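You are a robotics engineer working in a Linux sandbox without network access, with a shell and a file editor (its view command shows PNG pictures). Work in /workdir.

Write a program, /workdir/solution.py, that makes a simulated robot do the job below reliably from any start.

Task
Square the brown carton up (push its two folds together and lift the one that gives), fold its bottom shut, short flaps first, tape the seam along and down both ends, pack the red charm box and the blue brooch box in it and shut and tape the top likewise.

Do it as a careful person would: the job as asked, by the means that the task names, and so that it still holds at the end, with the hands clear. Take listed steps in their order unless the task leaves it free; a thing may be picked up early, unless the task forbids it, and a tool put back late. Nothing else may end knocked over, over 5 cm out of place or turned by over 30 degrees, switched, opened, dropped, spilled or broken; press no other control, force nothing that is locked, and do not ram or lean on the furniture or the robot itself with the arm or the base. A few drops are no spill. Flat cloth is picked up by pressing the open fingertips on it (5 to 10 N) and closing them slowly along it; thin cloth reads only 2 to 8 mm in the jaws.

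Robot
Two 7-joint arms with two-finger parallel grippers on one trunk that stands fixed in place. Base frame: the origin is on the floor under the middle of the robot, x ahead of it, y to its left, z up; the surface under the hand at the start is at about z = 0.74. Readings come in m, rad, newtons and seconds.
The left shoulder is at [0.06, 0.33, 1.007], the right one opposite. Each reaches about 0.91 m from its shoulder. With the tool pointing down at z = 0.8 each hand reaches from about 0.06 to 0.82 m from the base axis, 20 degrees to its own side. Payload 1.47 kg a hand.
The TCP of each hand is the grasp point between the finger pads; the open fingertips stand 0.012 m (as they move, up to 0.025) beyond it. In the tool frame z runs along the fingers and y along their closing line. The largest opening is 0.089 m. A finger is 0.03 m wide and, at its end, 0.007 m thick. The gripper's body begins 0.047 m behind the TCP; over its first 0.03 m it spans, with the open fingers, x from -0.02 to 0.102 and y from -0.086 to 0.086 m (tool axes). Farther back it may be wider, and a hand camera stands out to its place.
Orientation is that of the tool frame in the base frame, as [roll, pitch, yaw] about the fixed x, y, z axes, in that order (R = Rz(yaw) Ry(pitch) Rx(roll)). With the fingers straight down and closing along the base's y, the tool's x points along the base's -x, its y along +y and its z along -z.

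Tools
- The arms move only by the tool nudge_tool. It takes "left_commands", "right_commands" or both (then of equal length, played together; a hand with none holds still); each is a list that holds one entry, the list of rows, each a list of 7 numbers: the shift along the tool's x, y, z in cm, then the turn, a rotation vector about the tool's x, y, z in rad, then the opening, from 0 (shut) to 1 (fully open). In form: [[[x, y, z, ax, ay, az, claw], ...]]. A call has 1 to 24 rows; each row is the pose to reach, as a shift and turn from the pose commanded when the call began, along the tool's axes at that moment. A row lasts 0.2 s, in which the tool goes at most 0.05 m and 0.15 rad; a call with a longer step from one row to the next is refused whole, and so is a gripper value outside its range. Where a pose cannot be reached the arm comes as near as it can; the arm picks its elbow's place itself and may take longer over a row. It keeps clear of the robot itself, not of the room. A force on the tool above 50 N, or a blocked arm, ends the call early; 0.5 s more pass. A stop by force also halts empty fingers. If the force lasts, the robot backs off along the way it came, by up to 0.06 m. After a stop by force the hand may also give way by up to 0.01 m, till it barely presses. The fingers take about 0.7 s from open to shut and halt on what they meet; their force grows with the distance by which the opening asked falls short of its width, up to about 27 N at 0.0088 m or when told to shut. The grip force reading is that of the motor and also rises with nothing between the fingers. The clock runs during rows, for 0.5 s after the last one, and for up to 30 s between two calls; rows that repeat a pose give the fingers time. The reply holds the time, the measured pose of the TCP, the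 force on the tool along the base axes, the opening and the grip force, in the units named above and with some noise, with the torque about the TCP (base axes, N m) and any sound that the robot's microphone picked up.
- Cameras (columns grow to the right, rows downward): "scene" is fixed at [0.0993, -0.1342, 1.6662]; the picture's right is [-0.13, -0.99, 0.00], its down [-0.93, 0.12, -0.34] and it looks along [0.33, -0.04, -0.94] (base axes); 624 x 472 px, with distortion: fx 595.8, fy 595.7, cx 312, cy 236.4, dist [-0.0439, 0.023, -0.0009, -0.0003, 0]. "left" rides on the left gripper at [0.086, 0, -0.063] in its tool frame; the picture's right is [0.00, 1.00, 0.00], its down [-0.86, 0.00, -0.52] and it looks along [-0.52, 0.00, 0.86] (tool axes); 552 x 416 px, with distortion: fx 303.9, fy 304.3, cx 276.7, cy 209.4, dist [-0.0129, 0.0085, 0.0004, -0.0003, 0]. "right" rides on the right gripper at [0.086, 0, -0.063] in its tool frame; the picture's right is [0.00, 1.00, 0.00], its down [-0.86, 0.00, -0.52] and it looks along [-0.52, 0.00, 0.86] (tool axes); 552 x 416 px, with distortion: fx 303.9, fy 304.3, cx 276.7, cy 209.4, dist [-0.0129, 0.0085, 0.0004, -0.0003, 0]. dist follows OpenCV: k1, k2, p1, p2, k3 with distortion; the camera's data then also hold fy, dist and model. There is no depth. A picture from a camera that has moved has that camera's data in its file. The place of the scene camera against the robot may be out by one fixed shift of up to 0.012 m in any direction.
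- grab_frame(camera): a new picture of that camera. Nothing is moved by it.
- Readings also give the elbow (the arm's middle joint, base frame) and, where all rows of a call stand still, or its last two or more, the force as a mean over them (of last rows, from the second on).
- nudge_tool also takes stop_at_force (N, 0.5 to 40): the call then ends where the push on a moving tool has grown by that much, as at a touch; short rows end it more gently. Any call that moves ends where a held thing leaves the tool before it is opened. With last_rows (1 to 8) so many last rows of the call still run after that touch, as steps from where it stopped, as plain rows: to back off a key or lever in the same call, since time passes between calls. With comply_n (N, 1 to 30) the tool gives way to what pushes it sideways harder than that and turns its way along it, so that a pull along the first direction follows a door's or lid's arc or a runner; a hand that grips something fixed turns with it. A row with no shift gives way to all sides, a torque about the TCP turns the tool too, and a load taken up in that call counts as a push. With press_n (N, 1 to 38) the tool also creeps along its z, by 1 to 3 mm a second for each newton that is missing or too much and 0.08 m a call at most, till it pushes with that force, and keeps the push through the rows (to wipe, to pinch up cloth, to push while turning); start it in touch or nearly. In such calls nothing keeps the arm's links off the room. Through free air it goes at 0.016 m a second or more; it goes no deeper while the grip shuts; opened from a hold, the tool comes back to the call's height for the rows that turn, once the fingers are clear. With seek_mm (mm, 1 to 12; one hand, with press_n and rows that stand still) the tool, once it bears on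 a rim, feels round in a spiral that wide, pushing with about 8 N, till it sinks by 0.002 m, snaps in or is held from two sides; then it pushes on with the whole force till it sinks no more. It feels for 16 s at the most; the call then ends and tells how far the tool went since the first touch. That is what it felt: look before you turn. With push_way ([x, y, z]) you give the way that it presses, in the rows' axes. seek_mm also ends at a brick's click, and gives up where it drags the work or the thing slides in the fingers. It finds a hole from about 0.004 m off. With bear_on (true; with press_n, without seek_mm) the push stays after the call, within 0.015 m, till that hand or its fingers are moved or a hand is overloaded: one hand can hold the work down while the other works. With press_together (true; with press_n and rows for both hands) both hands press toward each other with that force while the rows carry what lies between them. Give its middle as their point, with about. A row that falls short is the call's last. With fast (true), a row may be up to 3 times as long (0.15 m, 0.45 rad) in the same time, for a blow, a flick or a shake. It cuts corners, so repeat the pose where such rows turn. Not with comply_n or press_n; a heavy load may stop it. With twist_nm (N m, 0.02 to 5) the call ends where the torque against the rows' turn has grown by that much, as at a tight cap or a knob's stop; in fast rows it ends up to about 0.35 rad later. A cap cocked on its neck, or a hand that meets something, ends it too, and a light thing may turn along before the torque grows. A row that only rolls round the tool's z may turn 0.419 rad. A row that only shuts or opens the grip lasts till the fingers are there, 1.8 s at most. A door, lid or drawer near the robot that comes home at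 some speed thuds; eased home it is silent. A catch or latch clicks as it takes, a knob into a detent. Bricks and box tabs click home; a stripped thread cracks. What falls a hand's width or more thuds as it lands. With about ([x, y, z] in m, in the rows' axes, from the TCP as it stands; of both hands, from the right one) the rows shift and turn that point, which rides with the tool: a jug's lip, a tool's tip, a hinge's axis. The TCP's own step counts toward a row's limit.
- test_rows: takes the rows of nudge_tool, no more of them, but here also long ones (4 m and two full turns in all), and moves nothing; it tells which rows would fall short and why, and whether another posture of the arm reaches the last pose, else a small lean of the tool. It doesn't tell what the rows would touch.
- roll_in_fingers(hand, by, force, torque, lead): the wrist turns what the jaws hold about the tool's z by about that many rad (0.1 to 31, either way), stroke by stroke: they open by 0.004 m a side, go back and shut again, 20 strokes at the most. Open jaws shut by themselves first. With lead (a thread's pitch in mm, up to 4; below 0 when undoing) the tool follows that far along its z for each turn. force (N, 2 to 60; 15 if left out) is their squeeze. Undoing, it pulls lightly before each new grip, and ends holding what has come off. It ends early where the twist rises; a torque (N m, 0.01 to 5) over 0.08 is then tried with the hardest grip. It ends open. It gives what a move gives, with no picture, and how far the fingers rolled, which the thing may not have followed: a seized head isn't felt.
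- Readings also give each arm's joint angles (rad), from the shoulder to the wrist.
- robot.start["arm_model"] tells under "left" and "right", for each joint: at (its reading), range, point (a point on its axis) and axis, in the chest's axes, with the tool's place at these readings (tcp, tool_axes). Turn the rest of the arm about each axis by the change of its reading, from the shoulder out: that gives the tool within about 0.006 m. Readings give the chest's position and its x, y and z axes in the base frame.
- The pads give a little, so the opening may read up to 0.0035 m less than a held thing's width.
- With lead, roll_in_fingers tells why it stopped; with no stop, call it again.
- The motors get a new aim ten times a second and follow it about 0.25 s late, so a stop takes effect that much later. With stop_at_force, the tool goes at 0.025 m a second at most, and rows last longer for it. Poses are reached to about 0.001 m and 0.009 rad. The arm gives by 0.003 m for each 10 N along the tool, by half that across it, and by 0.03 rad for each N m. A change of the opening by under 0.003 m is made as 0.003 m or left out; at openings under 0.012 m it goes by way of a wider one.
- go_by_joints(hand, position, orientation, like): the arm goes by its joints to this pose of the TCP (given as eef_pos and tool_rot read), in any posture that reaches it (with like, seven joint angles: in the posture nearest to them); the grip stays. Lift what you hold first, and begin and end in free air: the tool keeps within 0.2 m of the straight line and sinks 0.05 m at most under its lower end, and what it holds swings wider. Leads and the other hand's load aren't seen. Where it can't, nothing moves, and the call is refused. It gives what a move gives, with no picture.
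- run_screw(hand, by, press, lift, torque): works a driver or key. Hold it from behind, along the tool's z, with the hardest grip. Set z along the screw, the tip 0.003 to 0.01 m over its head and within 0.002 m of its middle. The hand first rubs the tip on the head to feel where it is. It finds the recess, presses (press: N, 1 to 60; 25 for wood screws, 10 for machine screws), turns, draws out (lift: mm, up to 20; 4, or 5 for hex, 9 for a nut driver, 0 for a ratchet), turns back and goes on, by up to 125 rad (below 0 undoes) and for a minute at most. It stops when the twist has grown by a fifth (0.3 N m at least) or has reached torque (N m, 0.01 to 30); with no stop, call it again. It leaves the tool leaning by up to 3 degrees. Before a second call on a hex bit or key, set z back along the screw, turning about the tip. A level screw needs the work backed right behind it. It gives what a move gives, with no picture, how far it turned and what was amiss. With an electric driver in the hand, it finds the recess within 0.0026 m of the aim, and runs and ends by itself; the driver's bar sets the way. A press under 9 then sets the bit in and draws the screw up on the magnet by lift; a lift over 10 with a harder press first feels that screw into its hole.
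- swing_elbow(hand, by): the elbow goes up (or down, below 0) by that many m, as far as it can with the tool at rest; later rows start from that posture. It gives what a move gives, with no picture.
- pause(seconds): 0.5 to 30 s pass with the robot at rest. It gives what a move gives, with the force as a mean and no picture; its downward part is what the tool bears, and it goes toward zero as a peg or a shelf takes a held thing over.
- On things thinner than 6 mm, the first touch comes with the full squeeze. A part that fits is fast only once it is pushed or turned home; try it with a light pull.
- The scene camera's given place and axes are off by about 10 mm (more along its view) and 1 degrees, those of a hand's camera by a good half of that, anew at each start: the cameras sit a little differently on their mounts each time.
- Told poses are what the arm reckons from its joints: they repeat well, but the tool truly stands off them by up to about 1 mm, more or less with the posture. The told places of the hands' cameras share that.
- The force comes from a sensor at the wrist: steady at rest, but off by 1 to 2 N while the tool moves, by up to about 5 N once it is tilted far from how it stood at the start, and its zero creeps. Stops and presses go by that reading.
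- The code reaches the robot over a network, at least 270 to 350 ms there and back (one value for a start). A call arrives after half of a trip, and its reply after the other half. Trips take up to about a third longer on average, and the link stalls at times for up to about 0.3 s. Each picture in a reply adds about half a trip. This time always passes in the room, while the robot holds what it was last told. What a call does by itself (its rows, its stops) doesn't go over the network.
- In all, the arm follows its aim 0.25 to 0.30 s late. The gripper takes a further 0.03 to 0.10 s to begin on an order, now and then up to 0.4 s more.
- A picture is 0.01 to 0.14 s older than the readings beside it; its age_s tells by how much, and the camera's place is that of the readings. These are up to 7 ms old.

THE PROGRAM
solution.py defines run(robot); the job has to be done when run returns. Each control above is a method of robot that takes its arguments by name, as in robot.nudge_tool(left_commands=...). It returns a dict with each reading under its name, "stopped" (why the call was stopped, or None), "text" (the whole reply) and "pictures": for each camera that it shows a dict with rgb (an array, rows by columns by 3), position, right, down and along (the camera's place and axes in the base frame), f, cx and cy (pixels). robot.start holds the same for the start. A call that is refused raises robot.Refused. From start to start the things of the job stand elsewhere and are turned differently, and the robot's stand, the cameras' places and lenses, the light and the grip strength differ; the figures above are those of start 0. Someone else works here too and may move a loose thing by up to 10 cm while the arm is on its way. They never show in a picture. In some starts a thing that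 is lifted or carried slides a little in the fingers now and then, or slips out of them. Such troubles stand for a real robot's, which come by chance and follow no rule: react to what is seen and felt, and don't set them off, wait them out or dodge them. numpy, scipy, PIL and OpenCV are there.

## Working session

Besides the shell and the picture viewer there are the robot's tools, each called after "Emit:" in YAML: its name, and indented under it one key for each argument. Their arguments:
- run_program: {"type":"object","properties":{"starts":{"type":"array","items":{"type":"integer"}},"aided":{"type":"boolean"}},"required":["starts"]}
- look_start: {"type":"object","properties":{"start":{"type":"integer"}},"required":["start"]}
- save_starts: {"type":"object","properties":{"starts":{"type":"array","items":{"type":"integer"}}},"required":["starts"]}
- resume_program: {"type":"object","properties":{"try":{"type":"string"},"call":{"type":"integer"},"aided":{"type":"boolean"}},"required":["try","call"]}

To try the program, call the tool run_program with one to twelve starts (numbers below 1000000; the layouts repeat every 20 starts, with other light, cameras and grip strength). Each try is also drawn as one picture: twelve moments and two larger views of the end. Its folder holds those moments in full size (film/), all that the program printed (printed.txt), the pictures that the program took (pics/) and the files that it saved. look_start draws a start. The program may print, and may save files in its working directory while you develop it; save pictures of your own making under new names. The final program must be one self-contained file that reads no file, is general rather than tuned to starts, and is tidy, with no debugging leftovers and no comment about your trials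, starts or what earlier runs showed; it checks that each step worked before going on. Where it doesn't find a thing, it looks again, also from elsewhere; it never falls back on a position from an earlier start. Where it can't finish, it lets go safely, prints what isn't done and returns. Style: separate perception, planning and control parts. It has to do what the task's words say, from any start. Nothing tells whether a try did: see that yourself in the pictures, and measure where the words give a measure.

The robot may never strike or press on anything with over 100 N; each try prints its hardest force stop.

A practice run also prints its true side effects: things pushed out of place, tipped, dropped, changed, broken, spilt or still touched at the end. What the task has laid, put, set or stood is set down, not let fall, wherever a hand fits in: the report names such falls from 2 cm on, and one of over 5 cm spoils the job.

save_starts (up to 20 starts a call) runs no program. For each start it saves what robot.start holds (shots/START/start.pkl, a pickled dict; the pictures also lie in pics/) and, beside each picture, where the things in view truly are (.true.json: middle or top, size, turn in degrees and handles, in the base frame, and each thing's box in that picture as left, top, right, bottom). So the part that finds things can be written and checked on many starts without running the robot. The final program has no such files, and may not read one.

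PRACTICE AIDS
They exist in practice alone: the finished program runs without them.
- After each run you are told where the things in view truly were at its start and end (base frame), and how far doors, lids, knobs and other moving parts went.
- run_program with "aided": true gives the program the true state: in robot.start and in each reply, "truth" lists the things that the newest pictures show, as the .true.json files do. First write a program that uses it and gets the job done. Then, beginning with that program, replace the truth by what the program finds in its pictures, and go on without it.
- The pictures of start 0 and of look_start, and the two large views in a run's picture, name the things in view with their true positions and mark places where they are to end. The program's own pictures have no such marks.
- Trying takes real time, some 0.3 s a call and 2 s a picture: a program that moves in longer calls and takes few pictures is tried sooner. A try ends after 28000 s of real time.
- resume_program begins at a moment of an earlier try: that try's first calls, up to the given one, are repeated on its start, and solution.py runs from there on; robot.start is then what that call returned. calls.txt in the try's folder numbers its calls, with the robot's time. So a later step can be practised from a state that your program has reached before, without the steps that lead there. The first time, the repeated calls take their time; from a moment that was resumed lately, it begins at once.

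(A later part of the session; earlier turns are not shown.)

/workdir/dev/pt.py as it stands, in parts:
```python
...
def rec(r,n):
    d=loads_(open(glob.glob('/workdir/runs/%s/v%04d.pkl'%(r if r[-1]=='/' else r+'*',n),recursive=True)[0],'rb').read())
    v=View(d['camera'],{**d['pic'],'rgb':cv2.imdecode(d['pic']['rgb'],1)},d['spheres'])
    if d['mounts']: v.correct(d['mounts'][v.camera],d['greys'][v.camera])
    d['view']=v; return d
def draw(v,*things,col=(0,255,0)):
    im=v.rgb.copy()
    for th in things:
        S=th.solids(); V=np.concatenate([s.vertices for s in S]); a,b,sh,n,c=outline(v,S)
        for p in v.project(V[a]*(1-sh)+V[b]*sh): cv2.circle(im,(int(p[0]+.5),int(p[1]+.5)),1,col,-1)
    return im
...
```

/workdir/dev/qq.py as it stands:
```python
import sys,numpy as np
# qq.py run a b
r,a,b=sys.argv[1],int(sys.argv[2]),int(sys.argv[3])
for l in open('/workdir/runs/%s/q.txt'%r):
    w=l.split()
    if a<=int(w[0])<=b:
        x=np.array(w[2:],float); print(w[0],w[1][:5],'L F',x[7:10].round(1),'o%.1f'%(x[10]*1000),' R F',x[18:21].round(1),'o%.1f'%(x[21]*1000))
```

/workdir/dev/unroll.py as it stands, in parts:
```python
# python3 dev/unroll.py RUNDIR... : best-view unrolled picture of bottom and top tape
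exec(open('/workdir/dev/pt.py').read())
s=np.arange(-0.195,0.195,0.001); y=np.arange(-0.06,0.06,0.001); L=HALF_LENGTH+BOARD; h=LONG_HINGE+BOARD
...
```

Emit:
run_program:
  starts: [55,47,53,45,48,50,60,61,44,46,52,42]
  aided: true

```text
start 55: the program ran to its end; ended at 1209 s after 660 calls; force stops 0; side effects: none; picture: runs/062_start55/film.png
truly, at the start (base frame, m): brown carton middle [0.447, -0.182, 0.742], turned -95.0 degrees; red charm box middle [0.649, 0.037, 0.755], turned -127.0 degrees; brown carton inside top [0.403, -0.179, 0.818], turned -95.0 degrees; blue brooch box middle [0.405, 0.05, 0.757], turned 0.0 degrees; brown carton left bottom flap middle [0.365, -0.145, 0.748], turned to 0.0 degrees (shut 90.0, open 0.0); brown carton front bottom flap middle [0.359, -0.175, 0.742], turned to 0.0 degrees (shut 90.0, open 0.0); brown carton back wall middle [0.435, -0.332, 0.751], turned to 178.0 degrees (shut 90.0, open 0.0); brown carton left wall middle [0.45, -0.152, 0.748], turned to 2.0 degrees (shut 90.0, open 0.0); brown carton back bottom flap middle [0.346, -0.324, 0.751], turned to 0.0 degrees (shut 90.0, open 0.0); brown carton left top flap middle [0.535, -0.16, 0.748], turned to 0.0 degrees (shut 90.0, open 0.0); brown carton front top flap middle [0.536, -0.19, 0.742], turned to 0.0 degrees (shut 90.0, open 0.0); brown carton back top flap middle [0.523, -0.339, 0.751], turned to 0.0 degrees (shut 90.0, open 0.0); carton leaflet middle [0.757, -0.269, 0.873], turned -91.0 degrees; red tape gun middle [0.463, -0.548, 0.769], turned 4.0 degrees
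truly, at the end (base frame, m): brown carton middle [0.494, -0.295, 0.792], turned -153.0 degrees; red tape gun middle [0.459, -0.545, 0.769], turned 5.0 degrees; brown carton back top flap middle [0.437, -0.194, 0.843], turned to 90.3 degrees (shut 90.0, open 0.0); brown carton back wall middle [0.42, -0.16, 0.792], turned to 92.2 degrees (shut 90.0, open 0.0)
truly, parts that move: brown carton left bottom flap turns from 90 (shut) to 0 (open) degrees: 0 at the start, 0 to 130.2 on the way, 89.7 at the end; brown carton front bottom flap turns from 90 (shut) to 0 (open) degrees: 0 at the start, -0.1 to 90.3 on the way, 90.1 at the end; brown carton back wall turns from 90 (shut) to 0 (open) degrees: 178 at the start, 45 to 178 on the way, 92.2 at the end; brown carton left wall turns from 90 (shut) to 0 (open) degrees: 2 at the start, 2 to 135 on the way, 87.8 at the end; brown carton back bottom flap turns from 90 (shut) to 0 (open) degrees: 0 at the start, -2.3 to 90.7 on the way, 90.1 at the end; brown carton left top flap turns from 90 (shut) to 0 (open) degrees: 0 at the start, 0 to 126.4 on the way, 90 at the end; brown carton front top flap turns from 90 (shut) to 0 (open) degrees: 0 at the start, -1.8 to 90.3 on the way, 90.3 at the end; brown carton back top flap turns from 90 (shut) to 0 (open) degrees: 0 at the start, -2.3 to 90.7 on the way, 90.3 at the end
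end #660 t=1207 real 2034

start 47: the program ran to its end; ended at 1135 s after 640 calls; force stops 0; side effects: none; picture: runs/062_start47/film.png
truly, at the start (base frame, m): brown carton middle [0.53, -0.108, 0.742], turned -94.0 degrees; red charm box middle [0.533, 0.141, 0.755], turned 62.0 degrees; brown carton inside top [0.485, -0.104, 0.818], turned -94.0 degrees; blue brooch box middle [0.403, 0.087, 0.757], turned 12.0 degrees; brown carton back bottom flap middle [0.431, -0.251, 0.751], turned to 0.0 degrees (shut 90.0, open 0.0); brown carton back wall middle [0.519, -0.257, 0.751], turned to 178.0 degrees (shut 90.0, open 0.0); brown carton front bottom flap middle [0.441, -0.101, 0.742], turned to 0.0 degrees (shut 90.0, open 0.0); brown carton left bottom flap middle [0.447, -0.071, 0.748], turned to 0.0 degrees (shut 90.0, open 0.0); brown carton back top flap middle [0.608, -0.264, 0.751], turned to 0.0 degrees (shut 90.0, open 0.0); brown carton left wall middle [0.532, -0.078, 0.748], turned to 2.0 degrees (shut 90.0, open 0.0); red tape gun middle [0.562, -0.443, 0.769], turned 7.0 degrees; brown carton front top flap middle [0.619, -0.114, 0.742], turned to 0.0 degrees (shut 90.0, open 0.0); brown carton left top flap middle [0.617, -0.084, 0.748], turned to 0.0 degrees (shut 90.0, open 0.0)
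truly, at the end (base frame, m): brown carton middle [0.513, -0.288, 0.792], turned -157.0 degrees; brown carton right top flap middle [0.416, -0.244, 0.839], turned to 90.0 degrees (shut 90.0, open 0.0); brown carton front top flap middle [0.498, -0.253, 0.843], turned to 90.3 degrees (shut 90.0, open 0.0); brown carton right wall middle [0.382, -0.26, 0.792], turned to 87.4 degrees (shut 90.0, open 0.0)
truly, parts that move: brown carton back bottom flap turns from 90 (shut) to 0 (open) degrees: 0 at the start, -2.3 to 90.7 on the way, 90.1 at the end; brown carton back wall turns from 90 (shut) to 0 (open) degrees: 178 at the start, 45 to 178 on the way, 92.6 at the end; brown carton front bottom flap turns from 90 (shut) to 0 (open) degrees: 0 at the start, -0.5 to 90.3 on the way, 90 at the end; brown carton left bottom flap turns from 90 (shut) to 0 (open) degrees: 0 at the start, 0 to 132.7 on the way, 89.7 at the end; brown carton back top flap turns from 90 (shut) to 0 (open) degrees: 0 at the start, -1.8 to 90.4 on the way, 90.3 at the end; brown carton left wall turns from 90 (shut) to 0 (open) degrees: 2 at the start, 2 to 135 on the way, 87.4 at the end; brown carton front top flap turns from 90 (shut) to 0 (open) degrees: 0 at the start, -2.3 to 90.3 on the way, 90.3 at the end; brown carton left top flap turns from 90 (shut) to 0 (open) degrees: 0 at the start, 0 to 127 on the way, 90 at the end
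end #640 t=1133 real 1914

start 53: the program ran to its end; ended at 1182 s after 672 calls; force stops 0; side effects: none; picture: runs/062_start53/film.png
truly, at the start (base frame, m): brown carton middle [0.456, -0.121, 0.742], turned -80.0 degrees; red charm box middle [0.556, 0.121, 0.755], turned 121.0 degrees; brown carton inside top [0.412, -0.129, 0.818], turned -80.0 degrees; blue brooch box middle [0.359, 0.096, 0.757], turned 169.0 degrees; brown carton back bottom flap middle [0.395, -0.285, 0.751], turned to 0.0 degrees (shut 90.0, open 0.0); brown carton back wall middle [0.482, -0.269, 0.751], turned to 178.0 degrees (shut 90.0, open 0.0); brown carton front bottom flap middle [0.368, -0.137, 0.742], turned to 0.0 degrees (shut 90.0, open 0.0); brown carton left bottom flap middle [0.367, -0.107, 0.748], turned to 0.0 degrees (shut 90.0, open 0.0); brown carton left wall middle [0.45, -0.092, 0.748], turned to 2.0 degrees (shut 90.0, open 0.0); brown carton back top flap middle [0.57, -0.253, 0.751], turned to 0.0 degrees (shut 90.0, open 0.0); brown carton left top flap middle [0.534, -0.077, 0.748], turned to 0.0 degrees (shut 90.0, open 0.0); brown carton front top flap middle [0.543, -0.106, 0.742], turned to 0.0 degrees (shut 90.0, open 0.0); red tape gun middle [0.468, -0.461, 0.769], turned 3.0 degrees; carton leaflet middle [0.752, -0.096, 0.873], turned -88.0 degrees
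truly, at the end (base frame, m): brown carton middle [0.387, -0.202, 0.792], turned 22.0 degrees; brown carton back top flap middle [0.437, -0.306, 0.843], turned to 90.3 degrees (shut 90.0, open 0.0); brown carton left top flap middle [0.355, -0.296, 0.839], turned to 90.0 degrees (shut 90.0, open 0.0); brown carton back wall middle [0.451, -0.342, 0.792], turned to 92.6 degrees (shut 90.0, open 0.0); brown carton front top flap middle [0.402, -0.237, 0.843], turned to 90.3 degrees (shut 90.0, open 0.0); red tape gun middle [0.465, -0.459, 0.769], turned 4.0 degrees; brown carton left wall middle [0.32, -0.312, 0.792], turned to 87.4 degrees (shut 90.0, open 0.0); brown carton right top flap middle [0.483, -0.247, 0.839], turned to 90.0 degrees (shut 90.0, open 0.0)
truly, parts that move: brown carton back bottom flap turns from 90 (shut) to 0 (open) degrees: 0 at the start, -2.3 to 90.3 on the way, 90 at the end; brown carton back wall turns from 90 (shut) to 0 (open) degrees: 178 at the start, 45 to 178 on the way, 92.6 at the end; brown carton front bottom flap turns from 90 (shut) to 0 (open) degrees: 0 at the start, -0.3 to 90.7 on the way, 90.1 at the end; brown carton left bottom flap turns from 90 (shut) to 0 (open) degrees: 0 at the start, 0 to 129.8 on the way, 89.8 at the end; brown carton left wall turns from 90 (shut) to 0 (open) degrees: 2 at the start, 2 to 135 on the way, 87.4 at the end; brown carton back top flap turns from 90 (shut) to 0 (open) degrees: 0 at the start, -3 to 90.3 on the way, 90.3 at the end; brown carton left top flap turns from 90 (shut) to 0 (open) degrees: 0 at the start, 0 to 128.2 on the way, 90 at the end; brown carton front top flap turns from 90 (shut) to 0 (open) degrees: 0 at the start, -0.9 to 90.7 on the way, 90.3 at the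 end
end #672 t=1181 real 2011

start 45: the program ran to its end; ended at 1208 s after 648 calls; force stops 0; side effects: none; picture: runs/062_start45/film.png
truly, at the start (base frame, m): brown carton middle [0.524, 0.029, 0.742], turned -59.0 degrees; red charm box middle [0.627, 0.24, 0.755], turned 77.0 degrees; brown carton inside top [0.486, 0.006, 0.818], turned -59.0 degrees; blue brooch box middle [0.431, 0.202, 0.757], turned -111.0 degrees; brown carton back bottom flap middle [0.524, -0.145, 0.751], turned to 0.0 degrees (shut 90.0, open 0.0); brown carton front bottom flap middle [0.448, -0.016, 0.742], turned to 0.0 degrees (shut 90.0, open 0.0); brown carton left bottom flap middle [0.436, 0.012, 0.748], turned to 0.0 degrees (shut 90.0, open 0.0); brown carton back wall middle [0.601, -0.1, 0.751], turned to 178.0 degrees (shut 90.0, open 0.0); brown carton left wall middle [0.509, 0.055, 0.748], turned to 2.0 degrees (shut 90.0, open 0.0); red tape gun middle [0.563, -0.372, 0.769], turned 6.0 degrees; brown carton back top flap middle [0.677, -0.055, 0.751], turned to 0.0 degrees (shut 90.0, open 0.0); brown carton front top flap middle [0.601, 0.074, 0.742], turned to 0.0 degrees (shut 90.0, open 0.0); brown carton left top flap middle [0.582, 0.098, 0.748], turned to 0.0 degrees (shut 90.0, open 0.0)
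truly, at the end (base frame, m): brown carton middle [0.505, 0.0, 0.792], turned 173.0 degrees; brown carton right top flap middle [0.443, 0.087, 0.839], turned to 90.0 degrees (shut 90.0, open 0.0); brown carton back top flap middle [0.513, 0.115, 0.843], turned to 90.3 degrees (shut 90.0, open 0.0); brown carton front top flap middle [0.51, 0.038, 0.843], turned to 90.3 degrees (shut 90.0, open 0.0); brown carton back wall middle [0.518, 0.153, 0.792], turned to 92.6 degrees (shut 90.0, open 0.0); brown carton right wall middle [0.405, 0.09, 0.792], turned to 87.4 degrees (shut 90.0, open 0.0); brown carton left top flap middle [0.579, 0.067, 0.839], turned to 90.0 degrees (shut 90.0, open 0.0)
truly, parts that move: brown carton back bottom flap turns from 90 (shut) to 0 (open) degrees: 0 at the start, -2.3 to 90.4 on the way, 90 at the end; brown carton front bottom flap turns from 90 (shut) to 0 (open) degrees: 0 at the start, 0 to 90.7 on the way, 90 at the end; brown carton left bottom flap turns from 90 (shut) to 0 (open) degrees: 0 at the start, 0 to 140.9 on the way, 89.7 at the end; brown carton back wall turns from 90 (shut) to 0 (open) degrees: 178 at the start, 45 to 178 on the way, 92.6 at the end; brown carton left wall turns from 90 (shut) to 0 (open) degrees: 2 at the start, 2 to 135 on the way, 87.4 at the end; brown carton back top flap turns from 90 (shut) to 0 (open) degrees: 0 at the start, -2.3 to 90.3 on the way, 90.3 at the end; brown carton front top flap turns from 90 (shut) to 0 (open) degrees: 0 at the start, -0.9 to 90.7 on the way, 90.3 at the end; brown carton left top flap turns from 90 (shut) to 0 (open) degrees: 0 at the start, 0 to 127.4 on the way, 90 at the end
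end #648 t=1206 real 1981

start 48: the program ran to its end; ended at 1335 s after 740 calls; force stops 0; side effects: none; picture: runs/062_start48/film.png
truly, at the start (base frame, m): brown carton middle [0.466, -0.007, 0.742], turned -120.0 degrees; red charm box middle [0.63, 0.189, 0.755], turned -105.0 degrees; brown carton inside top [0.428, 0.016, 0.818], turned -120.0 degrees; blue brooch box middle [0.429, 0.218, 0.757], turned -57.0 degrees; brown carton back wall middle [0.39, -0.136, 0.751], turned to 178.0 degrees (shut 90.0, open 0.0); brown carton back top flap middle [0.467, -0.181, 0.751], turned to 0.0 degrees (shut 90.0, open 0.0); brown carton right wall middle [0.375, -0.162, 0.744], turned to 2.0 degrees (shut 90.0, open 0.0); brown carton front top flap middle [0.543, -0.052, 0.742], turned to 0.0 degrees (shut 90.0, open 0.0); brown carton right top flap middle [0.448, -0.205, 0.744], turned to -0.0 degrees (shut 90.0, open 0.0); brown carton left wall middle [0.482, 0.019, 0.748], turned to 2.0 degrees (shut 90.0, open 0.0); brown carton left top flap middle [0.555, -0.024, 0.748], turned to 0.0 degrees (shut 90.0, open 0.0); brown carton back bottom flap middle [0.314, -0.091, 0.751], turned to 0.0 degrees (shut 90.0, open 0.0); brown carton right bottom flap middle [0.302, -0.119, 0.744], turned to -0.0 degrees (shut 90.0, open 0.0); brown carton front bottom flap middle [0.39, 0.038, 0.742], turned to 0.0 degrees (shut 90.0, open 0.0); brown carton left bottom flap middle [0.408, 0.062, 0.748], turned to 0.0 degrees (shut 90.0, open 0.0); carton leaflet middle [0.754, -0.138, 0.873], turned -90.0 degrees
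truly, at the end (base frame, m): brown carton middle [0.42, -0.033, 0.792], turned 38.0 degrees; red tape gun middle [0.444, -0.381, 0.769], turned 7.0 degrees; brown carton left top flap middle [0.415, -0.133, 0.839], turned to 90.0 degrees (shut 90.0, open 0.0)
truly, parts that move: brown carton back wall turns from 90 (shut) to 0 (open) degrees: 178 at the start, 45 to 178 on the way, 92.6 at the end; brown carton back top flap turns from 90 (shut) to 0 (open) degrees: 0 at the start, -1 to 90.3 on the way, 90.3 at the end; brown carton right wall turns from 90 (shut) to 0 (open) degrees: 2 at the start, 2 to 135 on the way, 87.4 at the end; brown carton front top flap turns from 90 (shut) to 0 (open) degrees: 0 at the start, -2.3 to 90.6 on the way, 90.3 at the end; brown carton right top flap turns from 90 (shut) to 0 (open) degrees: -0 at the start, -0.1 to 127.2 on the way, 90 at the end; brown carton left wall turns from 90 (shut) to 0 (open) degrees: 2 at the start, 2 to 135 on the way, 87.4 at the end; brown carton left top flap turns from 90 (shut) to 0 (open) degrees: 0 at the start, 0 to 127.3 on the way, 90 at the end; brown carton back bottom flap turns from 90 (shut) to 0 (open) degrees: 0 at the start, -0.1 to 90.7 on the way, 90.2 at the end
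end #740 t=1333 real 2170

start 50: the program ran to its end; ended at 1209 s after 673 calls; force stops 0; side effects: none; picture: runs/062_start50/film.png
truly, at the start (base frame, m): brown carton middle [0.574, -0.146, 0.742], turned -86.0 degrees; red charm box middle [0.607, 0.099, 0.755], turned -118.0 degrees; brown carton inside top [0.53, -0.149, 0.818], turned -86.0 degrees; blue brooch box middle [0.48, 0.111, 0.757], turned -8.0 degrees; brown carton back bottom flap middle [0.498, -0.302, 0.751], turned to 0.0 degrees (shut 90.0, open 0.0); brown carton front bottom flap middle [0.486, -0.153, 0.742], turned to 0.0 degrees (shut 90.0, open 0.0); brown carton left bottom flap middle [0.487, -0.122, 0.748], turned to 0.0 degrees (shut 90.0, open 0.0); brown carton back wall middle [0.586, -0.295, 0.751], turned to 178.0 degrees (shut 90.0, open 0.0); brown carton left wall middle [0.572, -0.116, 0.748], turned to 2.0 degrees (shut 90.0, open 0.0); brown carton left top flap middle [0.657, -0.109, 0.748], turned to 0.0 degrees (shut 90.0, open 0.0); brown carton back top flap middle [0.675, -0.288, 0.751], turned to 0.0 degrees (shut 90.0, open 0.0); brown carton front top flap middle [0.663, -0.139, 0.742], turned to 0.0 degrees (shut 90.0, open 0.0); red tape gun middle [0.559, -0.473, 0.769], turned 6.0 degrees
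truly, at the end (base frame, m): brown carton middle [0.542, -0.167, 0.792], turned 158.0 degrees; brown carton right top flap middle [0.505, -0.068, 0.839], turned to 90.0 degrees (shut 90.0, open 0.0); brown carton back top flap middle [0.58, -0.058, 0.843], turned to 90.3 degrees (shut 90.0, open 0.0); brown carton right wall middle [0.469, -0.055, 0.792], turned to 87.4 degrees (shut 90.0, open 0.0)
truly, parts that move: brown carton back bottom flap turns from 90 (shut) to 0 (open) degrees: 0 at the start, -1.2 to 90.7 on the way, 90.1 at the end; brown carton front bottom flap turns from 90 (shut) to 0 (open) degrees: 0 at the start, -2.4 to 90.4 on the way, 90.1 at the end; brown carton left bottom flap turns from 90 (shut) to 0 (open) degrees: 0 at the start, 0 to 126.5 on the way, 89.7 at the end; brown carton back wall turns from 90 (shut) to 0 (open) degrees: 178 at the start, 45 to 178 on the way, 92.6 at the end; brown carton left wall turns from 90 (shut) to 0 (open) degrees: 2 at the start, 2 to 135 on the way, 87.4 at the end; brown carton left top flap turns from 90 (shut) to 0 (open) degrees: 0 at the start, 0 to 127.2 on the way, 90 at the end; brown carton back top flap turns from 90 (shut) to 0 (open) degrees: 0 at the start, -2.3 to 90.7 on the way, 90.3 at the end; brown carton front top flap turns from 90 (shut) to 0 (open) degrees: 0 at the start, -1.6 to 90.3 on the way, 90.3 at the end
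Could not pack the red box yet: the red box has moved
end #673 t=1207 real 1995

start 60: the program ran to its end; ended at 1176 s after 636 calls; force stops 0; side effects: none; picture: runs/062_start60/film.png
truly, at the start (base frame, m): brown carton middle [0.413, -0.212, 0.742], turned -109.0 degrees; red charm box middle [0.511, 0.015, 0.755], turned 173.0 degrees; brown carton inside top [0.371, -0.198, 0.818], turned -109.0 degrees; blue brooch box middle [0.338, -0.003, 0.757], turned 3.0 degrees; brown carton back top flap middle [0.449, -0.383, 0.751], turned to 0.0 degrees (shut 90.0, open 0.0); red tape gun middle [0.385, -0.55, 0.769], turned 1.0 degrees; brown carton back wall middle [0.365, -0.354, 0.751], turned to 178.0 degrees (shut 90.0, open 0.0); brown carton back bottom flap middle [0.281, -0.326, 0.751], turned to 0.0 degrees (shut 90.0, open 0.0); brown carton front top flap middle [0.497, -0.241, 0.742], turned to 0.0 degrees (shut 90.0, open 0.0); brown carton left top flap middle [0.503, -0.211, 0.748], turned to 0.0 degrees (shut 90.0, open 0.0); brown carton left wall middle [0.423, -0.184, 0.748], turned to 2.0 degrees (shut 90.0, open 0.0); carton leaflet middle [0.668, -0.22, 0.873], turned -88.0 degrees; brown carton left bottom flap middle [0.342, -0.156, 0.748], turned to 0.0 degrees (shut 90.0, open 0.0); brown carton front bottom flap middle [0.329, -0.184, 0.742], turned to 0.0 degrees (shut 90.0, open 0.0)
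truly, at the end (base frame, m): brown carton middle [0.418, -0.255, 0.792], turned -136.0 degrees; brown carton left top flap middle [0.414, -0.151, 0.839], turned to 90.0 degrees (shut 90.0, open 0.0); brown carton back top flap middle [0.338, -0.171, 0.843], turned to 90.3 degrees (shut 90.0, open 0.0); red tape gun middle [0.379, -0.553, 0.769], turned 4.0 degrees; brown carton left wall middle [0.441, -0.125, 0.792], turned to 90.4 degrees (shut 90.0, open 0.0); brown carton back wall middle [0.312, -0.144, 0.792], turned to 89.6 degrees (shut 90.0, open 0.0); brown carton front top flap middle [0.392, -0.227, 0.843], turned to 90.3 degrees (shut 90.0, open 0.0)
truly, parts that move: brown carton back top flap turns from 90 (shut) to 0 (open) degrees: 0 at the start, 0 to 91.1 on the way, 90.3 at the end; brown carton back wall turns from 90 (shut) to 0 (open) degrees: 178 at the start, 45 to 178 on the way, 89.6 at the end; brown carton back bottom flap turns from 90 (shut) to 0 (open) degrees: 0 at the start, -2.3 to 90.3 on the way, 90.1 at the end; brown carton front top flap turns from 90 (shut) to 0 (open) degrees: 0 at the start, -2.3 to 90.3 on the way, 90.3 at the end; brown carton left top flap turns from 90 (shut) to 0 (open) degrees: 0 at the start, 0 to 128.2 on the way, 90 at the end; brown carton left wall turns from 90 (shut) to 0 (open) degrees: 2 at the start, 2 to 135 on the way, 90.4 at the end; brown carton left bottom flap turns from 90 (shut) to 0 (open) degrees: 0 at the start, 0 to 128.9 on the way, 89.7 at the end; brown carton front bottom flap turns from 90 (shut) to 0 (open) degrees: 0 at the start, -0.3 to 90.7 on the way, 90 at the end
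end #636 t=1174 real 2032

start 61: the program ran to its end; ended at 1218 s after 664 calls; force stops 0; side effects: none; picture: runs/062_start61/film.png
truly, at the start (base frame, m): brown carton middle [0.572, -0.11, 0.742], turned -91.0 degrees; red charm box middle [0.637, 0.117, 0.755], turned 106.0 degrees; brown carton inside top [0.528, -0.11, 0.818], turned -91.0 degrees; blue brooch box middle [0.495, 0.1, 0.757], turned -98.0 degrees; brown carton back bottom flap middle [0.48, -0.258, 0.751], turned to 0.0 degrees (shut 90.0, open 0.0); brown carton front bottom flap middle [0.483, -0.109, 0.742], turned to 0.0 degrees (shut 90.0, open 0.0); brown carton left bottom flap middle [0.488, -0.079, 0.748], turned to 0.0 degrees (shut 90.0, open 0.0); brown carton back wall middle [0.569, -0.26, 0.751], turned to 178.0 degrees (shut 90.0, open 0.0); brown carton left wall middle [0.573, -0.08, 0.748], turned to 2.0 degrees (shut 90.0, open 0.0); brown carton back top flap middle [0.658, -0.262, 0.751], turned to 0.0 degrees (shut 90.0, open 0.0); brown carton front top flap middle [0.661, -0.112, 0.742], turned to 0.0 degrees (shut 90.0, open 0.0); brown carton left top flap middle [0.658, -0.082, 0.748], turned to 0.0 degrees (shut 90.0, open 0.0)
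truly, at the end (base frame, m): brown carton middle [0.581, -0.163, 0.792], turned 154.0 degrees; brown carton right top flap middle [0.551, -0.061, 0.839], turned to 89.9 degrees (shut 90.0, open 0.0); brown carton right wall middle [0.516, -0.045, 0.792], turned to 87.4 degrees (shut 90.0, open 0.0); brown carton back top flap middle [0.626, -0.057, 0.843], turned to 90.2 degrees (shut 90.0, open 0.0)
truly, parts that move: brown carton back bottom flap turns from 90 (shut) to 0 (open) degrees: 0 at the start, -0.1 to 90.7 on the way, 90.1 at the end; brown carton front bottom flap turns from 90 (shut) to 0 (open) degrees: 0 at the start, -2.4 to 90.3 on the way, 90.1 at the end; brown carton left bottom flap turns from 90 (shut) to 0 (open) degrees: 0 at the start, 0 to 125.2 on the way, 89.7 at the end; brown carton back wall turns from 90 (shut) to 0 (open) degrees: 178 at the start, 45 to 178 on the way, 92.6 at the end; brown carton left wall turns from 90 (shut) to 0 (open) degrees: 2 at the start, 2 to 135 on the way, 87.4 at the end; brown carton back top flap turns from 90 (shut) to 0 (open) degrees: 0 at the start, -0.6 to 90.3 on the way, 90.2 at the end; brown carton front top flap turns from 90 (shut) to 0 (open) degrees: 0 at the start, -2.4 to 90.3 on the way, 90.2 at the end; brown carton left top flap turns from 90 (shut) to 0 (open) degrees: 0 at the start, 0 to 128.1 on the way, 89.9 at the end
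Could not tape the bottom yet: the right arm did not get through: stopped (right hand): the held thing left the tool; the commande
end #664 t=1216 real 2008

start 44: the program ran to its end; ended at 1197 s after 649 calls; force stops 0; side effects: none; picture: runs/062_start44/film.png
truly, at the start (base frame, m): brown carton middle [0.495, -0.067, 0.742], turned 13.0 degrees; red charm box middle [0.659, 0.211, 0.755], turned -99.0 degrees; brown carton inside top [0.505, -0.111, 0.818], turned 13.0 degrees; blue brooch box middle [0.507, 0.159, 0.757], turned -141.0 degrees; brown carton left bottom flap middle [0.485, -0.157, 0.748], turned to 0.0 degrees (shut 90.0, open 0.0); brown carton left wall middle [0.466, -0.074, 0.748], turned to 2.0 degrees (shut 90.0, open 0.0); brown carton front bottom flap middle [0.515, -0.154, 0.742], turned to 0.0 degrees (shut 90.0, open 0.0); brown carton left top flap middle [0.447, 0.009, 0.748], turned to 0.0 degrees (shut 90.0, open 0.0); brown carton front top flap middle [0.475, 0.019, 0.742], turned to 0.0 degrees (shut 90.0, open 0.0); brown carton back bottom flap middle [0.661, -0.12, 0.751], turned to 0.0 degrees (shut 90.0, open 0.0); brown carton back wall middle [0.641, -0.033, 0.751], turned to 178.0 degrees (shut 90.0, open 0.0); red tape gun middle [0.591, -0.352, 0.769], turned 9.0 degrees; brown carton back top flap middle [0.621, 0.053, 0.751], turned to 0.0 degrees (shut 90.0, open 0.0)
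truly, at the end (base frame, m): brown carton middle [0.52, -0.009, 0.792], turned 169.0 degrees; brown carton right top flap middle [0.465, 0.082, 0.839], turned to 90.0 degrees (shut 90.0, open 0.0); brown carton back top flap middle [0.536, 0.106, 0.843], turned to 90.3 degrees (shut 90.0, open 0.0); brown carton right wall middle [0.427, 0.088, 0.792], turned to 87.6 degrees (shut 90.0, open 0.0); brown carton front top flap middle [0.527, 0.029, 0.843], turned to 90.3 degrees (shut 90.0, open 0.0); brown carton back wall middle [0.544, 0.143, 0.792], turned to 92.4 degrees (shut 90.0, open 0.0)
truly, parts that move: brown carton left bottom flap turns from 90 (shut) to 0 (open) degrees: 0 at the start, 0 to 137 on the way, 89.7 at the end; brown carton left wall turns from 90 (shut) to 0 (open) degrees: 2 at the start, 2 to 135 on the way, 87.6 at the end; brown carton front bottom flap turns from 90 (shut) to 0 (open) degrees: 0 at the start, 0 to 90.7 on the way, 90.1 at the end; brown carton left top flap turns from 90 (shut) to 0 (open) degrees: 0 at the start, 0 to 128.3 on the way, 90 at the end; brown carton front top flap turns from 90 (shut) to 0 (open) degrees: 0 at the start, -1.9 to 90.6 on the way, 90.3 at the end; brown carton back bottom flap turns from 90 (shut) to 0 (open) degrees: 0 at the start, -2.3 to 90.4 on the way, 90.1 at the end; brown carton back wall turns from 90 (shut) to 0 (open) degrees: 178 at the start, 45 to 178 on the way, 92.4 at the end; brown carton back top flap turns from 90 (shut) to 0 (open) degrees: 0 at the start, -2.3 to 90.3 on the way, 90.3 at the end
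end #649 t=1195 real 2000

start 46: the program ran to its end; ended at 1071 s after 602 calls; force stops 0; side effects: none; picture: runs/062_start46/film.png
truly, at the start (base frame, m): brown carton middle [0.494, -0.018, 0.742], turned -98.0 degrees; red charm box middle [0.604, 0.224, 0.755], turned 6.0 degrees; brown carton inside top [0.45, -0.012, 0.818], turned -98.0 degrees; blue brooch box middle [0.35, 0.183, 0.757], turned -128.0 degrees; brown carton back bottom flap middle [0.386, -0.155, 0.751], turned to 0.0 degrees (shut 90.0, open 0.0); brown carton back wall middle [0.474, -0.167, 0.751], turned to 178.0 degrees (shut 90.0, open 0.0); brown carton front bottom flap middle [0.406, -0.006, 0.742], turned to 0.0 degrees (shut 90.0, open 0.0); brown carton left bottom flap middle [0.414, 0.023, 0.748], turned to 0.0 degrees (shut 90.0, open 0.0); brown carton left wall middle [0.498, 0.012, 0.748], turned to 2.0 degrees (shut 90.0, open 0.0); brown carton back top flap middle [0.562, -0.178, 0.751], turned to 0.0 degrees (shut 90.0, open 0.0); brown carton front top flap middle [0.582, -0.03, 0.742], turned to 0.0 degrees (shut 90.0, open 0.0); brown carton left top flap middle [0.582, 0.0, 0.748], turned to 0.0 degrees (shut 90.0, open 0.0); red tape gun middle [0.499, -0.37, 0.769], turned 9.0 degrees
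truly, at the end (base frame, m): brown carton middle [0.442, -0.092, 0.792], turned 31.0 degrees; brown carton left top flap middle [0.425, -0.19, 0.839], turned to 90.0 degrees (shut 90.0, open 0.0); brown carton back top flap middle [0.507, -0.188, 0.843], turned to 90.3 degrees (shut 90.0, open 0.0); brown carton left wall middle [0.393, -0.211, 0.792], turned to 87.4 degrees (shut 90.0, open 0.0); red tape gun middle [0.495, -0.372, 0.769], turned 11.0 degrees; brown carton front top flap middle [0.462, -0.125, 0.843], turned to 90.3 degrees (shut 90.0, open 0.0)
truly, parts that move: brown carton back bottom flap turns from 90 (shut) to 0 (open) degrees: 0 at the start, -0.5 to 90.3 on the way, 90 at the end; brown carton back wall turns from 90 (shut) to 0 (open) degrees: 178 at the start, 45 to 178 on the way, 92.6 at the end; brown carton front bottom flap turns from 90 (shut) to 0 (open) degrees: 0 at the start, -2.2 to 90.7 on the way, 90.1 at the end; brown carton left bottom flap turns from 90 (shut) to 0 (open) degrees: 0 at the start, 0 to 127.5 on the way, 89.8 at the end; brown carton left wall turns from 90 (shut) to 0 (open) degrees: 2 at the start, 2 to 135 on the way, 87.4 at the end; brown carton back top flap turns from 90 (shut) to 0 (open) degrees: 0 at the start, 0 to 90.3 on the way, 90.3 at the end; brown carton front top flap turns from 90 (shut) to 0 (open) degrees: 0 at the start, -1.7 to 90.5 on the way, 90.3 at the end; brown carton left top flap turns from 90 (shut) to 0 (open) degrees: 0 at the start, 0 to 129.2 on the way, 90 at the end
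end #602 t=1069 real 1778

start 52: the program ran to its end; ended at 1399 s after 764 calls; force stops 0; side effects: none; picture: runs/062_start52/film.png
truly, at the start (base frame, m): brown carton middle [0.522, -0.129, 0.742], turned -114.0 degrees; red charm box middle [0.547, 0.11, 0.755], turned 18.0 degrees; brown carton inside top [0.481, -0.111, 0.818], turned -114.0 degrees; blue brooch box middle [0.37, 0.041, 0.757], turned 8.0 degrees; brown carton back wall middle [0.462, -0.266, 0.751], turned to 178.0 degrees (shut 90.0, open 0.0); brown carton back top flap middle [0.544, -0.302, 0.751], turned to 0.0 degrees (shut 90.0, open 0.0); brown carton back bottom flap middle [0.381, -0.231, 0.751], turned to 0.0 degrees (shut 90.0, open 0.0); red tape gun middle [0.454, -0.466, 0.769], turned -1.0 degrees; brown carton front top flap middle [0.604, -0.165, 0.742], turned to 0.0 degrees (shut 90.0, open 0.0); brown carton left bottom flap middle [0.456, -0.068, 0.748], turned to 0.0 degrees (shut 90.0, open 0.0); brown carton left wall middle [0.534, -0.102, 0.748], turned to 2.0 degrees (shut 90.0, open 0.0); brown carton left top flap middle [0.612, -0.136, 0.748], turned to 0.0 degrees (shut 90.0, open 0.0); carton leaflet middle [0.76, -0.229, 0.873], turned -97.0 degrees; brown carton front bottom flap middle [0.441, -0.094, 0.742], turned to 0.0 degrees (shut 90.0, open 0.0)
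truly, at the end (base frame, m): brown carton middle [0.433, -0.18, 0.792], turned 23.0 degrees; brown carton left top flap middle [0.402, -0.275, 0.839], turned to 89.9 degrees (shut 90.0, open 0.0); brown carton back top flap middle [0.484, -0.283, 0.843], turned to 90.2 degrees (shut 90.0, open 0.0); red tape gun middle [0.45, -0.462, 0.769], turned 0.0 degrees; brown carton left wall middle [0.368, -0.291, 0.792], turned to 87.4 degrees (shut 90.0, open 0.0); brown carton back wall middle [0.499, -0.319, 0.792], turned to 92.6 degrees (shut 90.0, open 0.0); brown carton front top flap middle [0.448, -0.215, 0.843], turned to 90.2 degrees (shut 90.0, open 0.0)
truly, parts that move: brown carton back wall turns from 90 (shut) to 0 (open) degrees: 178 at the start, 45 to 178 on the way, 92.6 at the end; brown carton back top flap turns from 90 (shut) to 0 (open) degrees: 0 at the start, -2.3 to 90.3 on the way, 90.2 at the end; brown carton back bottom flap turns from 90 (shut) to 0 (open) degrees: 0 at the start, -2.8 to 90.3 on the way, 90 at the end; brown carton front top flap turns from 90 (shut) to 0 (open) degrees: 0 at the start, -1.3 to 90.7 on the way, 90.2 at the end; brown carton left bottom flap turns from 90 (shut) to 0 (open) degrees: 0 at the start, 0 to 138.2 on the way, 89.8 at the end; brown carton left wall turns from 90 (shut) to 0 (open) degrees: 2 at the start, 2 to 135 on the way, 87.4 at the end; brown carton left top flap turns from 90 (shut) to 0 (open) degrees: 0 at the start, 0 to 127.8 on the way, 89.9 at the end; brown carton front bottom flap turns from 90 (shut) to 0 (open) degrees: 0 at the start, -1.3 to 90.7 on the way, 90.1 at the end
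Could not fold the bottom's short flaps yet: the short flaps did not stay down
end #764 t=1397 real 2230

start 42: the program ran to its end; ended at 1203 s after 663 calls; force stops 0; side effects: none; picture: runs/062_start42/film.png
truly, at the start (base frame, m): red charm box middle [0.615, 0.036, 0.755], turned 85.0 degrees; brown carton inside top [0.321, -0.131, 0.818], turned -71.0 degrees; blue brooch box middle [0.484, 0.072, 0.757], turned -131.0 degrees; brown carton back wall middle [0.412, -0.259, 0.751], turned to 178.0 degrees (shut 90.0, open 0.0); brown carton right wall middle [0.421, -0.287, 0.744], turned to 2.0 degrees (shut 90.0, open 0.0); brown carton back top flap middle [0.496, -0.23, 0.751], turned to 0.0 degrees (shut 90.0, open 0.0); brown carton right top flap middle [0.502, -0.26, 0.744], turned to -0.0 degrees (shut 90.0, open 0.0); brown carton back bottom flap middle [0.327, -0.287, 0.751], turned to 0.0 degrees (shut 90.0, open 0.0); brown carton left top flap middle [0.434, -0.061, 0.748], turned to 0.0 degrees (shut 90.0, open 0.0); brown carton right bottom flap middle [0.341, -0.315, 0.744], turned to -0.0 degrees (shut 90.0, open 0.0); brown carton front top flap middle [0.447, -0.088, 0.742], turned to 0.0 degrees (shut 90.0, open 0.0); carton leaflet middle [0.713, -0.245, 0.873], turned -94.0 degrees; brown carton left wall middle [0.354, -0.088, 0.748], turned to 2.0 degrees (shut 90.0, open 0.0); red tape gun middle [0.389, -0.503, 0.769], turned -1.0 degrees; brown carton front bottom flap middle [0.279, -0.145, 0.742], turned to 0.0 degrees (shut 90.0, open 0.0); brown carton left bottom flap middle [0.273, -0.116, 0.748], turned to 0.0 degrees (shut 90.0, open 0.0)
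truly, at the end (base frame, m): brown carton middle [0.308, -0.088, 0.792], turned 51.0 degrees; brown carton right top flap middle [0.414, -0.081, 0.839], turned to 90.0 degrees (shut 90.0, open 0.0); brown carton front top flap middle [0.338, -0.112, 0.843], turned to 90.3 degrees (shut 90.0, open 0.0); red tape gun middle [0.382, -0.505, 0.769], turned 1.0 degrees; brown carton right wall middle [0.437, -0.05, 0.792], turned to 87.4 degrees (shut 90.0, open 0.0); brown carton back top flap middle [0.403, -0.155, 0.843], turned to 90.3 degrees (shut 90.0, open 0.0)
truly, parts that move: brown carton back wall turns from 90 (shut) to 0 (open) degrees: 178 at the start, 45 to 178 on the way, 92.6 at the end; brown carton right wall turns from 90 (shut) to 0 (open) degrees: 2 at the start, 2 to 135 on the way, 87.4 at the end; brown carton back top flap turns from 90 (shut) to 0 (open) degrees: 0 at the start, -2.2 to 90.3 on the way, 90.3 at the end; brown carton right top flap turns from 90 (shut) to 0 (open) degrees: -0 at the start, -0.1 to 128.9 on the way, 90 at the end; brown carton back bottom flap turns from 90 (shut) to 0 (open) degrees: 0 at the start, -2.3 to 90.3 on the way, 90 at the end; brown carton left top flap turns from 90 (shut) to 0 (open) degrees: 0 at the start, 0 to 128 on the way, 90 at the end; brown carton right bottom flap turns from 90 (shut) to 0 (open) degrees: -0 at the start, -0 to 121.2 on the way, 89.7 at the end; brown carton front top flap turns from 90 (shut) to 0 (open) degrees: 0 at the start, -0.5 to 90.7 on the way, 90.3 at the end
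Could not pack the red box yet: the left arm did not get through: stopped (left hand): the held thing left the tool; the commanded
end #663 t=1202 real 2057
```

```bash
cd /workdir; export OMP_NUM_THREADS=1 OPENBLAS_NUM_THREADS=1; grep -B4 -A14 "^Could" runs/062_start61/log.txt | cut -c1-170; echo; grep -B5 -A12 "^Could" runs/062_start42/log.txt | cut -c1-170; echo;  awk '/^\[2\]/,/^\[5\]/' runs/062_start52/log.txt | cut -c1-170
```

```text
   #222 at tape gun cost 0.58 {'r': ()} err -1,0,0/0.3 
   #225 see tape gun s0.55 err 0,-1,0/1.4 up [0. 0. 1.] at [ 0.805 -0.517] 13
[6] tape the bottom #227 t=420 real 650 cpu 38
   #230 go_by_joints stopped (right hand): the held thing left the tool; the commanded pose
Could not tape the bottom yet: the right arm did not get through: stopped (right hand): the held thing left the tool; the commanded pose is now the measured one
   #238 see 580,-96,-24 sk87 90,90,56,45 s0.94 err -0,0,1/0.0 | sk88 B88,89,45,52 @546,-165
   #238 see tape gun s0.89 err 1,2,0/0.5 up [0. 0. 1.] at [ 0.892 -0.485] -19
   #244 at tape gun cost 0.47 {'r': ()} err -1,2,0/0.6 
   #247 see tape gun s0.53 err -1,-0,0/1.8 up [0. 0. 1.] at [ 0.892 -0.484] -17
   #262 held tape gun s0.52 d [ 4.  0. -8.] [-0.   0.9 -0. ] err 2,4,-0/-17.1
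     #267 bear l 10.3/12.0 in 2 by 4 o47.3 
     #272 bear r 5.9/5.8 in 1 by 2 o21.9 rip1
     #273 bear r 5.1/5.8 in 0 by 0 o21.9 rip2
     #274 bear r 5.2/5.8 in 0 by 0 o21.9 rip3
     #277 bear r 7.9/8.0 in 1 by 1 o21.9 rip1
     #278 bear r 7.2/8.0 in 0 by 0 o21.9 rip2
     #286 bear r 7.2/8.0 in 0 by 0 o21.9 rip3
     #288 bear r 7.2/8.0 in 1 by 1 o21.9 rip6
     #289 bear r 7.8/8.0 in 0 by 0 o21.9 rip8

   #377 see 458,-241,21 sk88 1,2,4,7 s0.93 err -2,-6,2/0.3 | sk87 B90,90,90,90 @430,-164
   #387 see 400,-138,4 sk88 3,2,3,4 s0.81 err 1,-1,2/0.3 | sk87 B90,90,90,90 @391,-61
[10] pack the red box #387 t=703 real 1221 cpu 70
   #392 at red box cost 0.80 {'l': (1,)} err 0,-1,0/-0.1 
   #400 go_by_joints stopped (left hand): the held thing left the tool; the commanded pose  heard: thud
Could not pack the red box yet: the left arm did not get through: stopped (left hand): the held thing left the tool; the commanded pose is now the measured one
   #407 see 400,-138,4 sk88 3,2,4,5 s0.80 err 1,-1,2/0.1 | sk87 B90,90,90,90 @391,-61
   #407 see red box s0.84 err 1,-0,0/-1.2 up [0. 0. 1.] at [0.669 0.09 ] -42
   #413 at red box cost 0.39 {'l': (1,)} err 1,-1,0/-0.3 
   #425 at carton cost 0.50 {'l': (-1, 1)} err 0,-1,2/0.2 
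   #426 held red box s1.00 d [-0.  0. -2.] [ 0.  -1.3  0. ] err -1,-1,-2/0.3
   #429 nudge_tool stopped in row 12 (left hand): the force on the tool changed by as muc
   #437 see 401,-137,4 sk87 2,2,2,3 s0.80 err 0,-0,2/0.3 | sk87 B90,90,90,90 @391,-61
[11] pack the blue box #444 t=800 real 1349 cpu 72
   #450 at blue box cost 0.21 {'l': (1,)} err -0,-0,0/-0.6 
   #463 at carton cost 0.47 {'l': (-1, 1)} err 0,-3,2/-0.1 
   #464 held blue box s1.00 d [-0.  0. -3.] [-0.  -2.4 -0. ] err 1,-1,-2/-0.6
   #467 nudge_tool stopped in row 12 (left hand): the force on the tool changed by as muc

[2] turn its bottom up #117 t=206 real 314 cpu 14
   #128 at carton cost 1.18 {'l': (-1, 45, 20), 'r': (1, 45, -20)} err 2,-0,-0/-2.4 -> 487,-55,-110 sk81 0,0,0,0
   #132 see 496,-129,-113 sk80  s0.53 err -2,0,-0/-3.1 | sk80  @503,-117
     #135 bear l 7.8/9.0 in 1 by 2 o54.0 
   #147 see 504,-66,-112 sk85 10,-7,4,-4 s0.62 err 7,-1,-11/-2.9 | sk84  @429,-30
[3] fold the bottom's short flaps #147 t=258 real 387 cpu 19
   #163 see 506,-62,-112 sk86 12,-11,4,-4 s0.61 err 8,2,-11/-3.3 | sk84  @429,-30
   #179 see 506,-62,-112 sk86 12,-11,4,-4 s0.62 err 8,2,-11/-3.1 | sk84  @429,-30
   #188 at carton cost 0.41 {'l': (-1,), 'r': (1,)} err 6,0,-11/-2.3 
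   #192 see 500,-64,-110 sk84 11,-11,1,-1 s0.50 err 2,-0,-11/-1.1 | sk84  @429,-30
   #203 see 475,-132,-107 sk80 35,30,2,-1 s0.75 err 3,2,1/-0.5 | sk82 B1,26,0,-2 @403,-101
   #211 at carton cost 0.43 {'l': (-1,), 'r': (1,)} err 2,3,1/-0.1 
   #215 see 474,-132,-108 sk78 35,26,0,1 s0.71 err 5,7,1/-2.1 | sk82 B1,26,0,-2 @403,-101
   #225 see 453,-202,-103 sk82 35,34,0,0 s0.84 err 1,4,1/0.4 | sk83 B12,30,0,-2 @380,-179
Could not fold the bottom's short flaps yet: the short flaps did not stay down
   #228 see 453,-202,-103 sk82 35,34,0,0 s0.84 err 1,4,1/0.2 | sk83 B12,30,0,-2 @380,-179
   #236 at carton cost 0.47 {'l': (-1,), 'r': (1,)} err 1,4,1/0.2 
   #240 see 454,-203,-105 sk80 35,34,0,1 s0.71 err 4,8,1/-1.8 | sk83 B12,30,0,-2 @380,-179
   #250 see 452,-212,-103 sk86 69,66,0,1 s0.82 err 1,2,1/-0.0 | sk87 B72,63,-1,-2 @378,-192
[4] fold the bottom's long flaps #250 t=433 real 642 cpu 25
   #257 at carton cost 0.21 {'r': (1, -1)} err 2,1,1/0.0 -> 435,-110,-143 sk86 69,66,0,1
   #260 see 455,-213,-104 sk88 65,65,2,-3 s0.81 err 4,0,1/-1.1 | sk87 B72,63,-1,-2 @378,-192
   #271 see 435,-111,-143 sk86 69,64,4,-3 s0.89 err 3,-0,1/0.3 | sk87 B72,63,-1,0 @390,-47
   #281 at carton cost 1.24 {'l': (-1,), 'r': (1,)} err 2,2,1/-0.2 
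   #285 see 432,-108,-144 sk85 69,63,0,4 s0.55 err 2,4,1/-0.8 | sk87 B72,63,-1,0 @390,-47
   #300 see 434,-109,-143 sk86 90,90,48,49 s0.82 err 3,3,1/0.3 | sk87 B89,89,53,46 @389,-48
[5] take the tape gun #300 t=538 real 805 cpu 40
```

```bash
cd /workdir; export OMP_NUM_THREADS=1 OPENBLAS_NUM_THREADS=1; cat > dev/vv.py <<'E'
# vv.py run n1 n2 ... -> view/a.png (3 per row)
exec(open('/workdir/dev/pt.py').read())
r=sys.argv[1]+'/'; ims=[]
for n in map(int,sys.argv[2:]):
    d=rec(r,n); im=draw(d['view'],*d['world'].things.values()) if os.environ.get('D') else d['view'].rgb.copy()
    im=cv2.resize(im,(520,392)); cv2.putText(im,'%d %s'%(n,d['camera']),(4,16),0,0.55,(255,255,0),2); ims.append(im)
while len(ims)%3: ims.append(ims[0]*0)
cv2.imwrite('/workdir/view/a.png',np.vstack([np.hstack(ims[i:i+3]) for i in range(0,len(ims),3)])[...,::-1])
E
python3 dev/vv.py 062_start52 145 146 147 190 191 192; python3 dev/qq.py 062_start52 132 140; python3 dev/qq.py 062_start52 192 197;  python3 dev/qq.py 062_start52 215 219
```

```text
132 grab_ L F [-0.7  0.4  0.2] o53.5  R F [0.  0.1 0.7] o53.5
133 pause L F [-0.6  0.4  0.3] o53.5  R F [-0.1  0.1  0.7] o53.5
134 nudge L F [1.6 6.2 0.3] o54.0  R F [-2.7 -5.3  1.3] o54.0
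135 nudge L F [ 2.7  7.4 -0.6] o54.0  R F [-3.6 -7.   0.6] o54.3
136 nudge L F [3.1 7.9 2.2] o53.5  R F [-3.  -7.4  0.4] o54.0
137 nudge L F [0.  1.  0.2] o53.2  R F [-0.3  0.4  0.4] o52.9
138 nudge L F [ 0.1  0.6 -0.2] o53.2  R F [-0.4  0.3  0.3] o52.9
139 go_by L F [ 0.   0.7 -0.1] o53.2  R F [-0.3  0.3  0.3] o52.9
140 go_by L F [0.1 0.4 0.2] o53.2  R F [-0.3  0.4  0.4] o52.9
192 grab_ L F [0.2 0.1 0.3] o0.0  R F [ 0.  -0.1  0.7] o0.0
193 nudge L F [0.1 0.4 0.1] o0.0  R F [ 0.3 -0.7  1.6] o0.0
194 nudge L F [0.  0.1 0.3] o0.0  R F [ 0.  -0.3  1.2] o0.0
195 nudge L F [0.4 0.3 0.1] o0.0  R F [0.1 0.1 0.8] o0.0
196 go_by L F [-0.2  0.5 -0.2] o0.0  R F [0.1 0.  0.5] o0.0
197 nudge L F [0.  0.3 0.1] o88.8  R F [0.1 0.  0.6] o0.0
215 grab_ L F [-0.1  0.2  0.2] o0.0  R F [ 0.  -0.1  0.5] o0.0
216 nudge L F [0.1 0.3 0.1] o0.0  R F [ 0.3 -0.3  1.3] o0.0
217 nudge L F [-0.2  0.3  0.1] o0.0  R F [ 0.1 -0.5  1.3] o0.0
218 nudge L F [ 0.1  0.2 -0.1] o0.0  R F [0.1 0.  0.3] o0.0
219 go_by L F [-0.1  0.1 -0.1] o0.0  R F [0.2 0.2 0.4] o0.0
```

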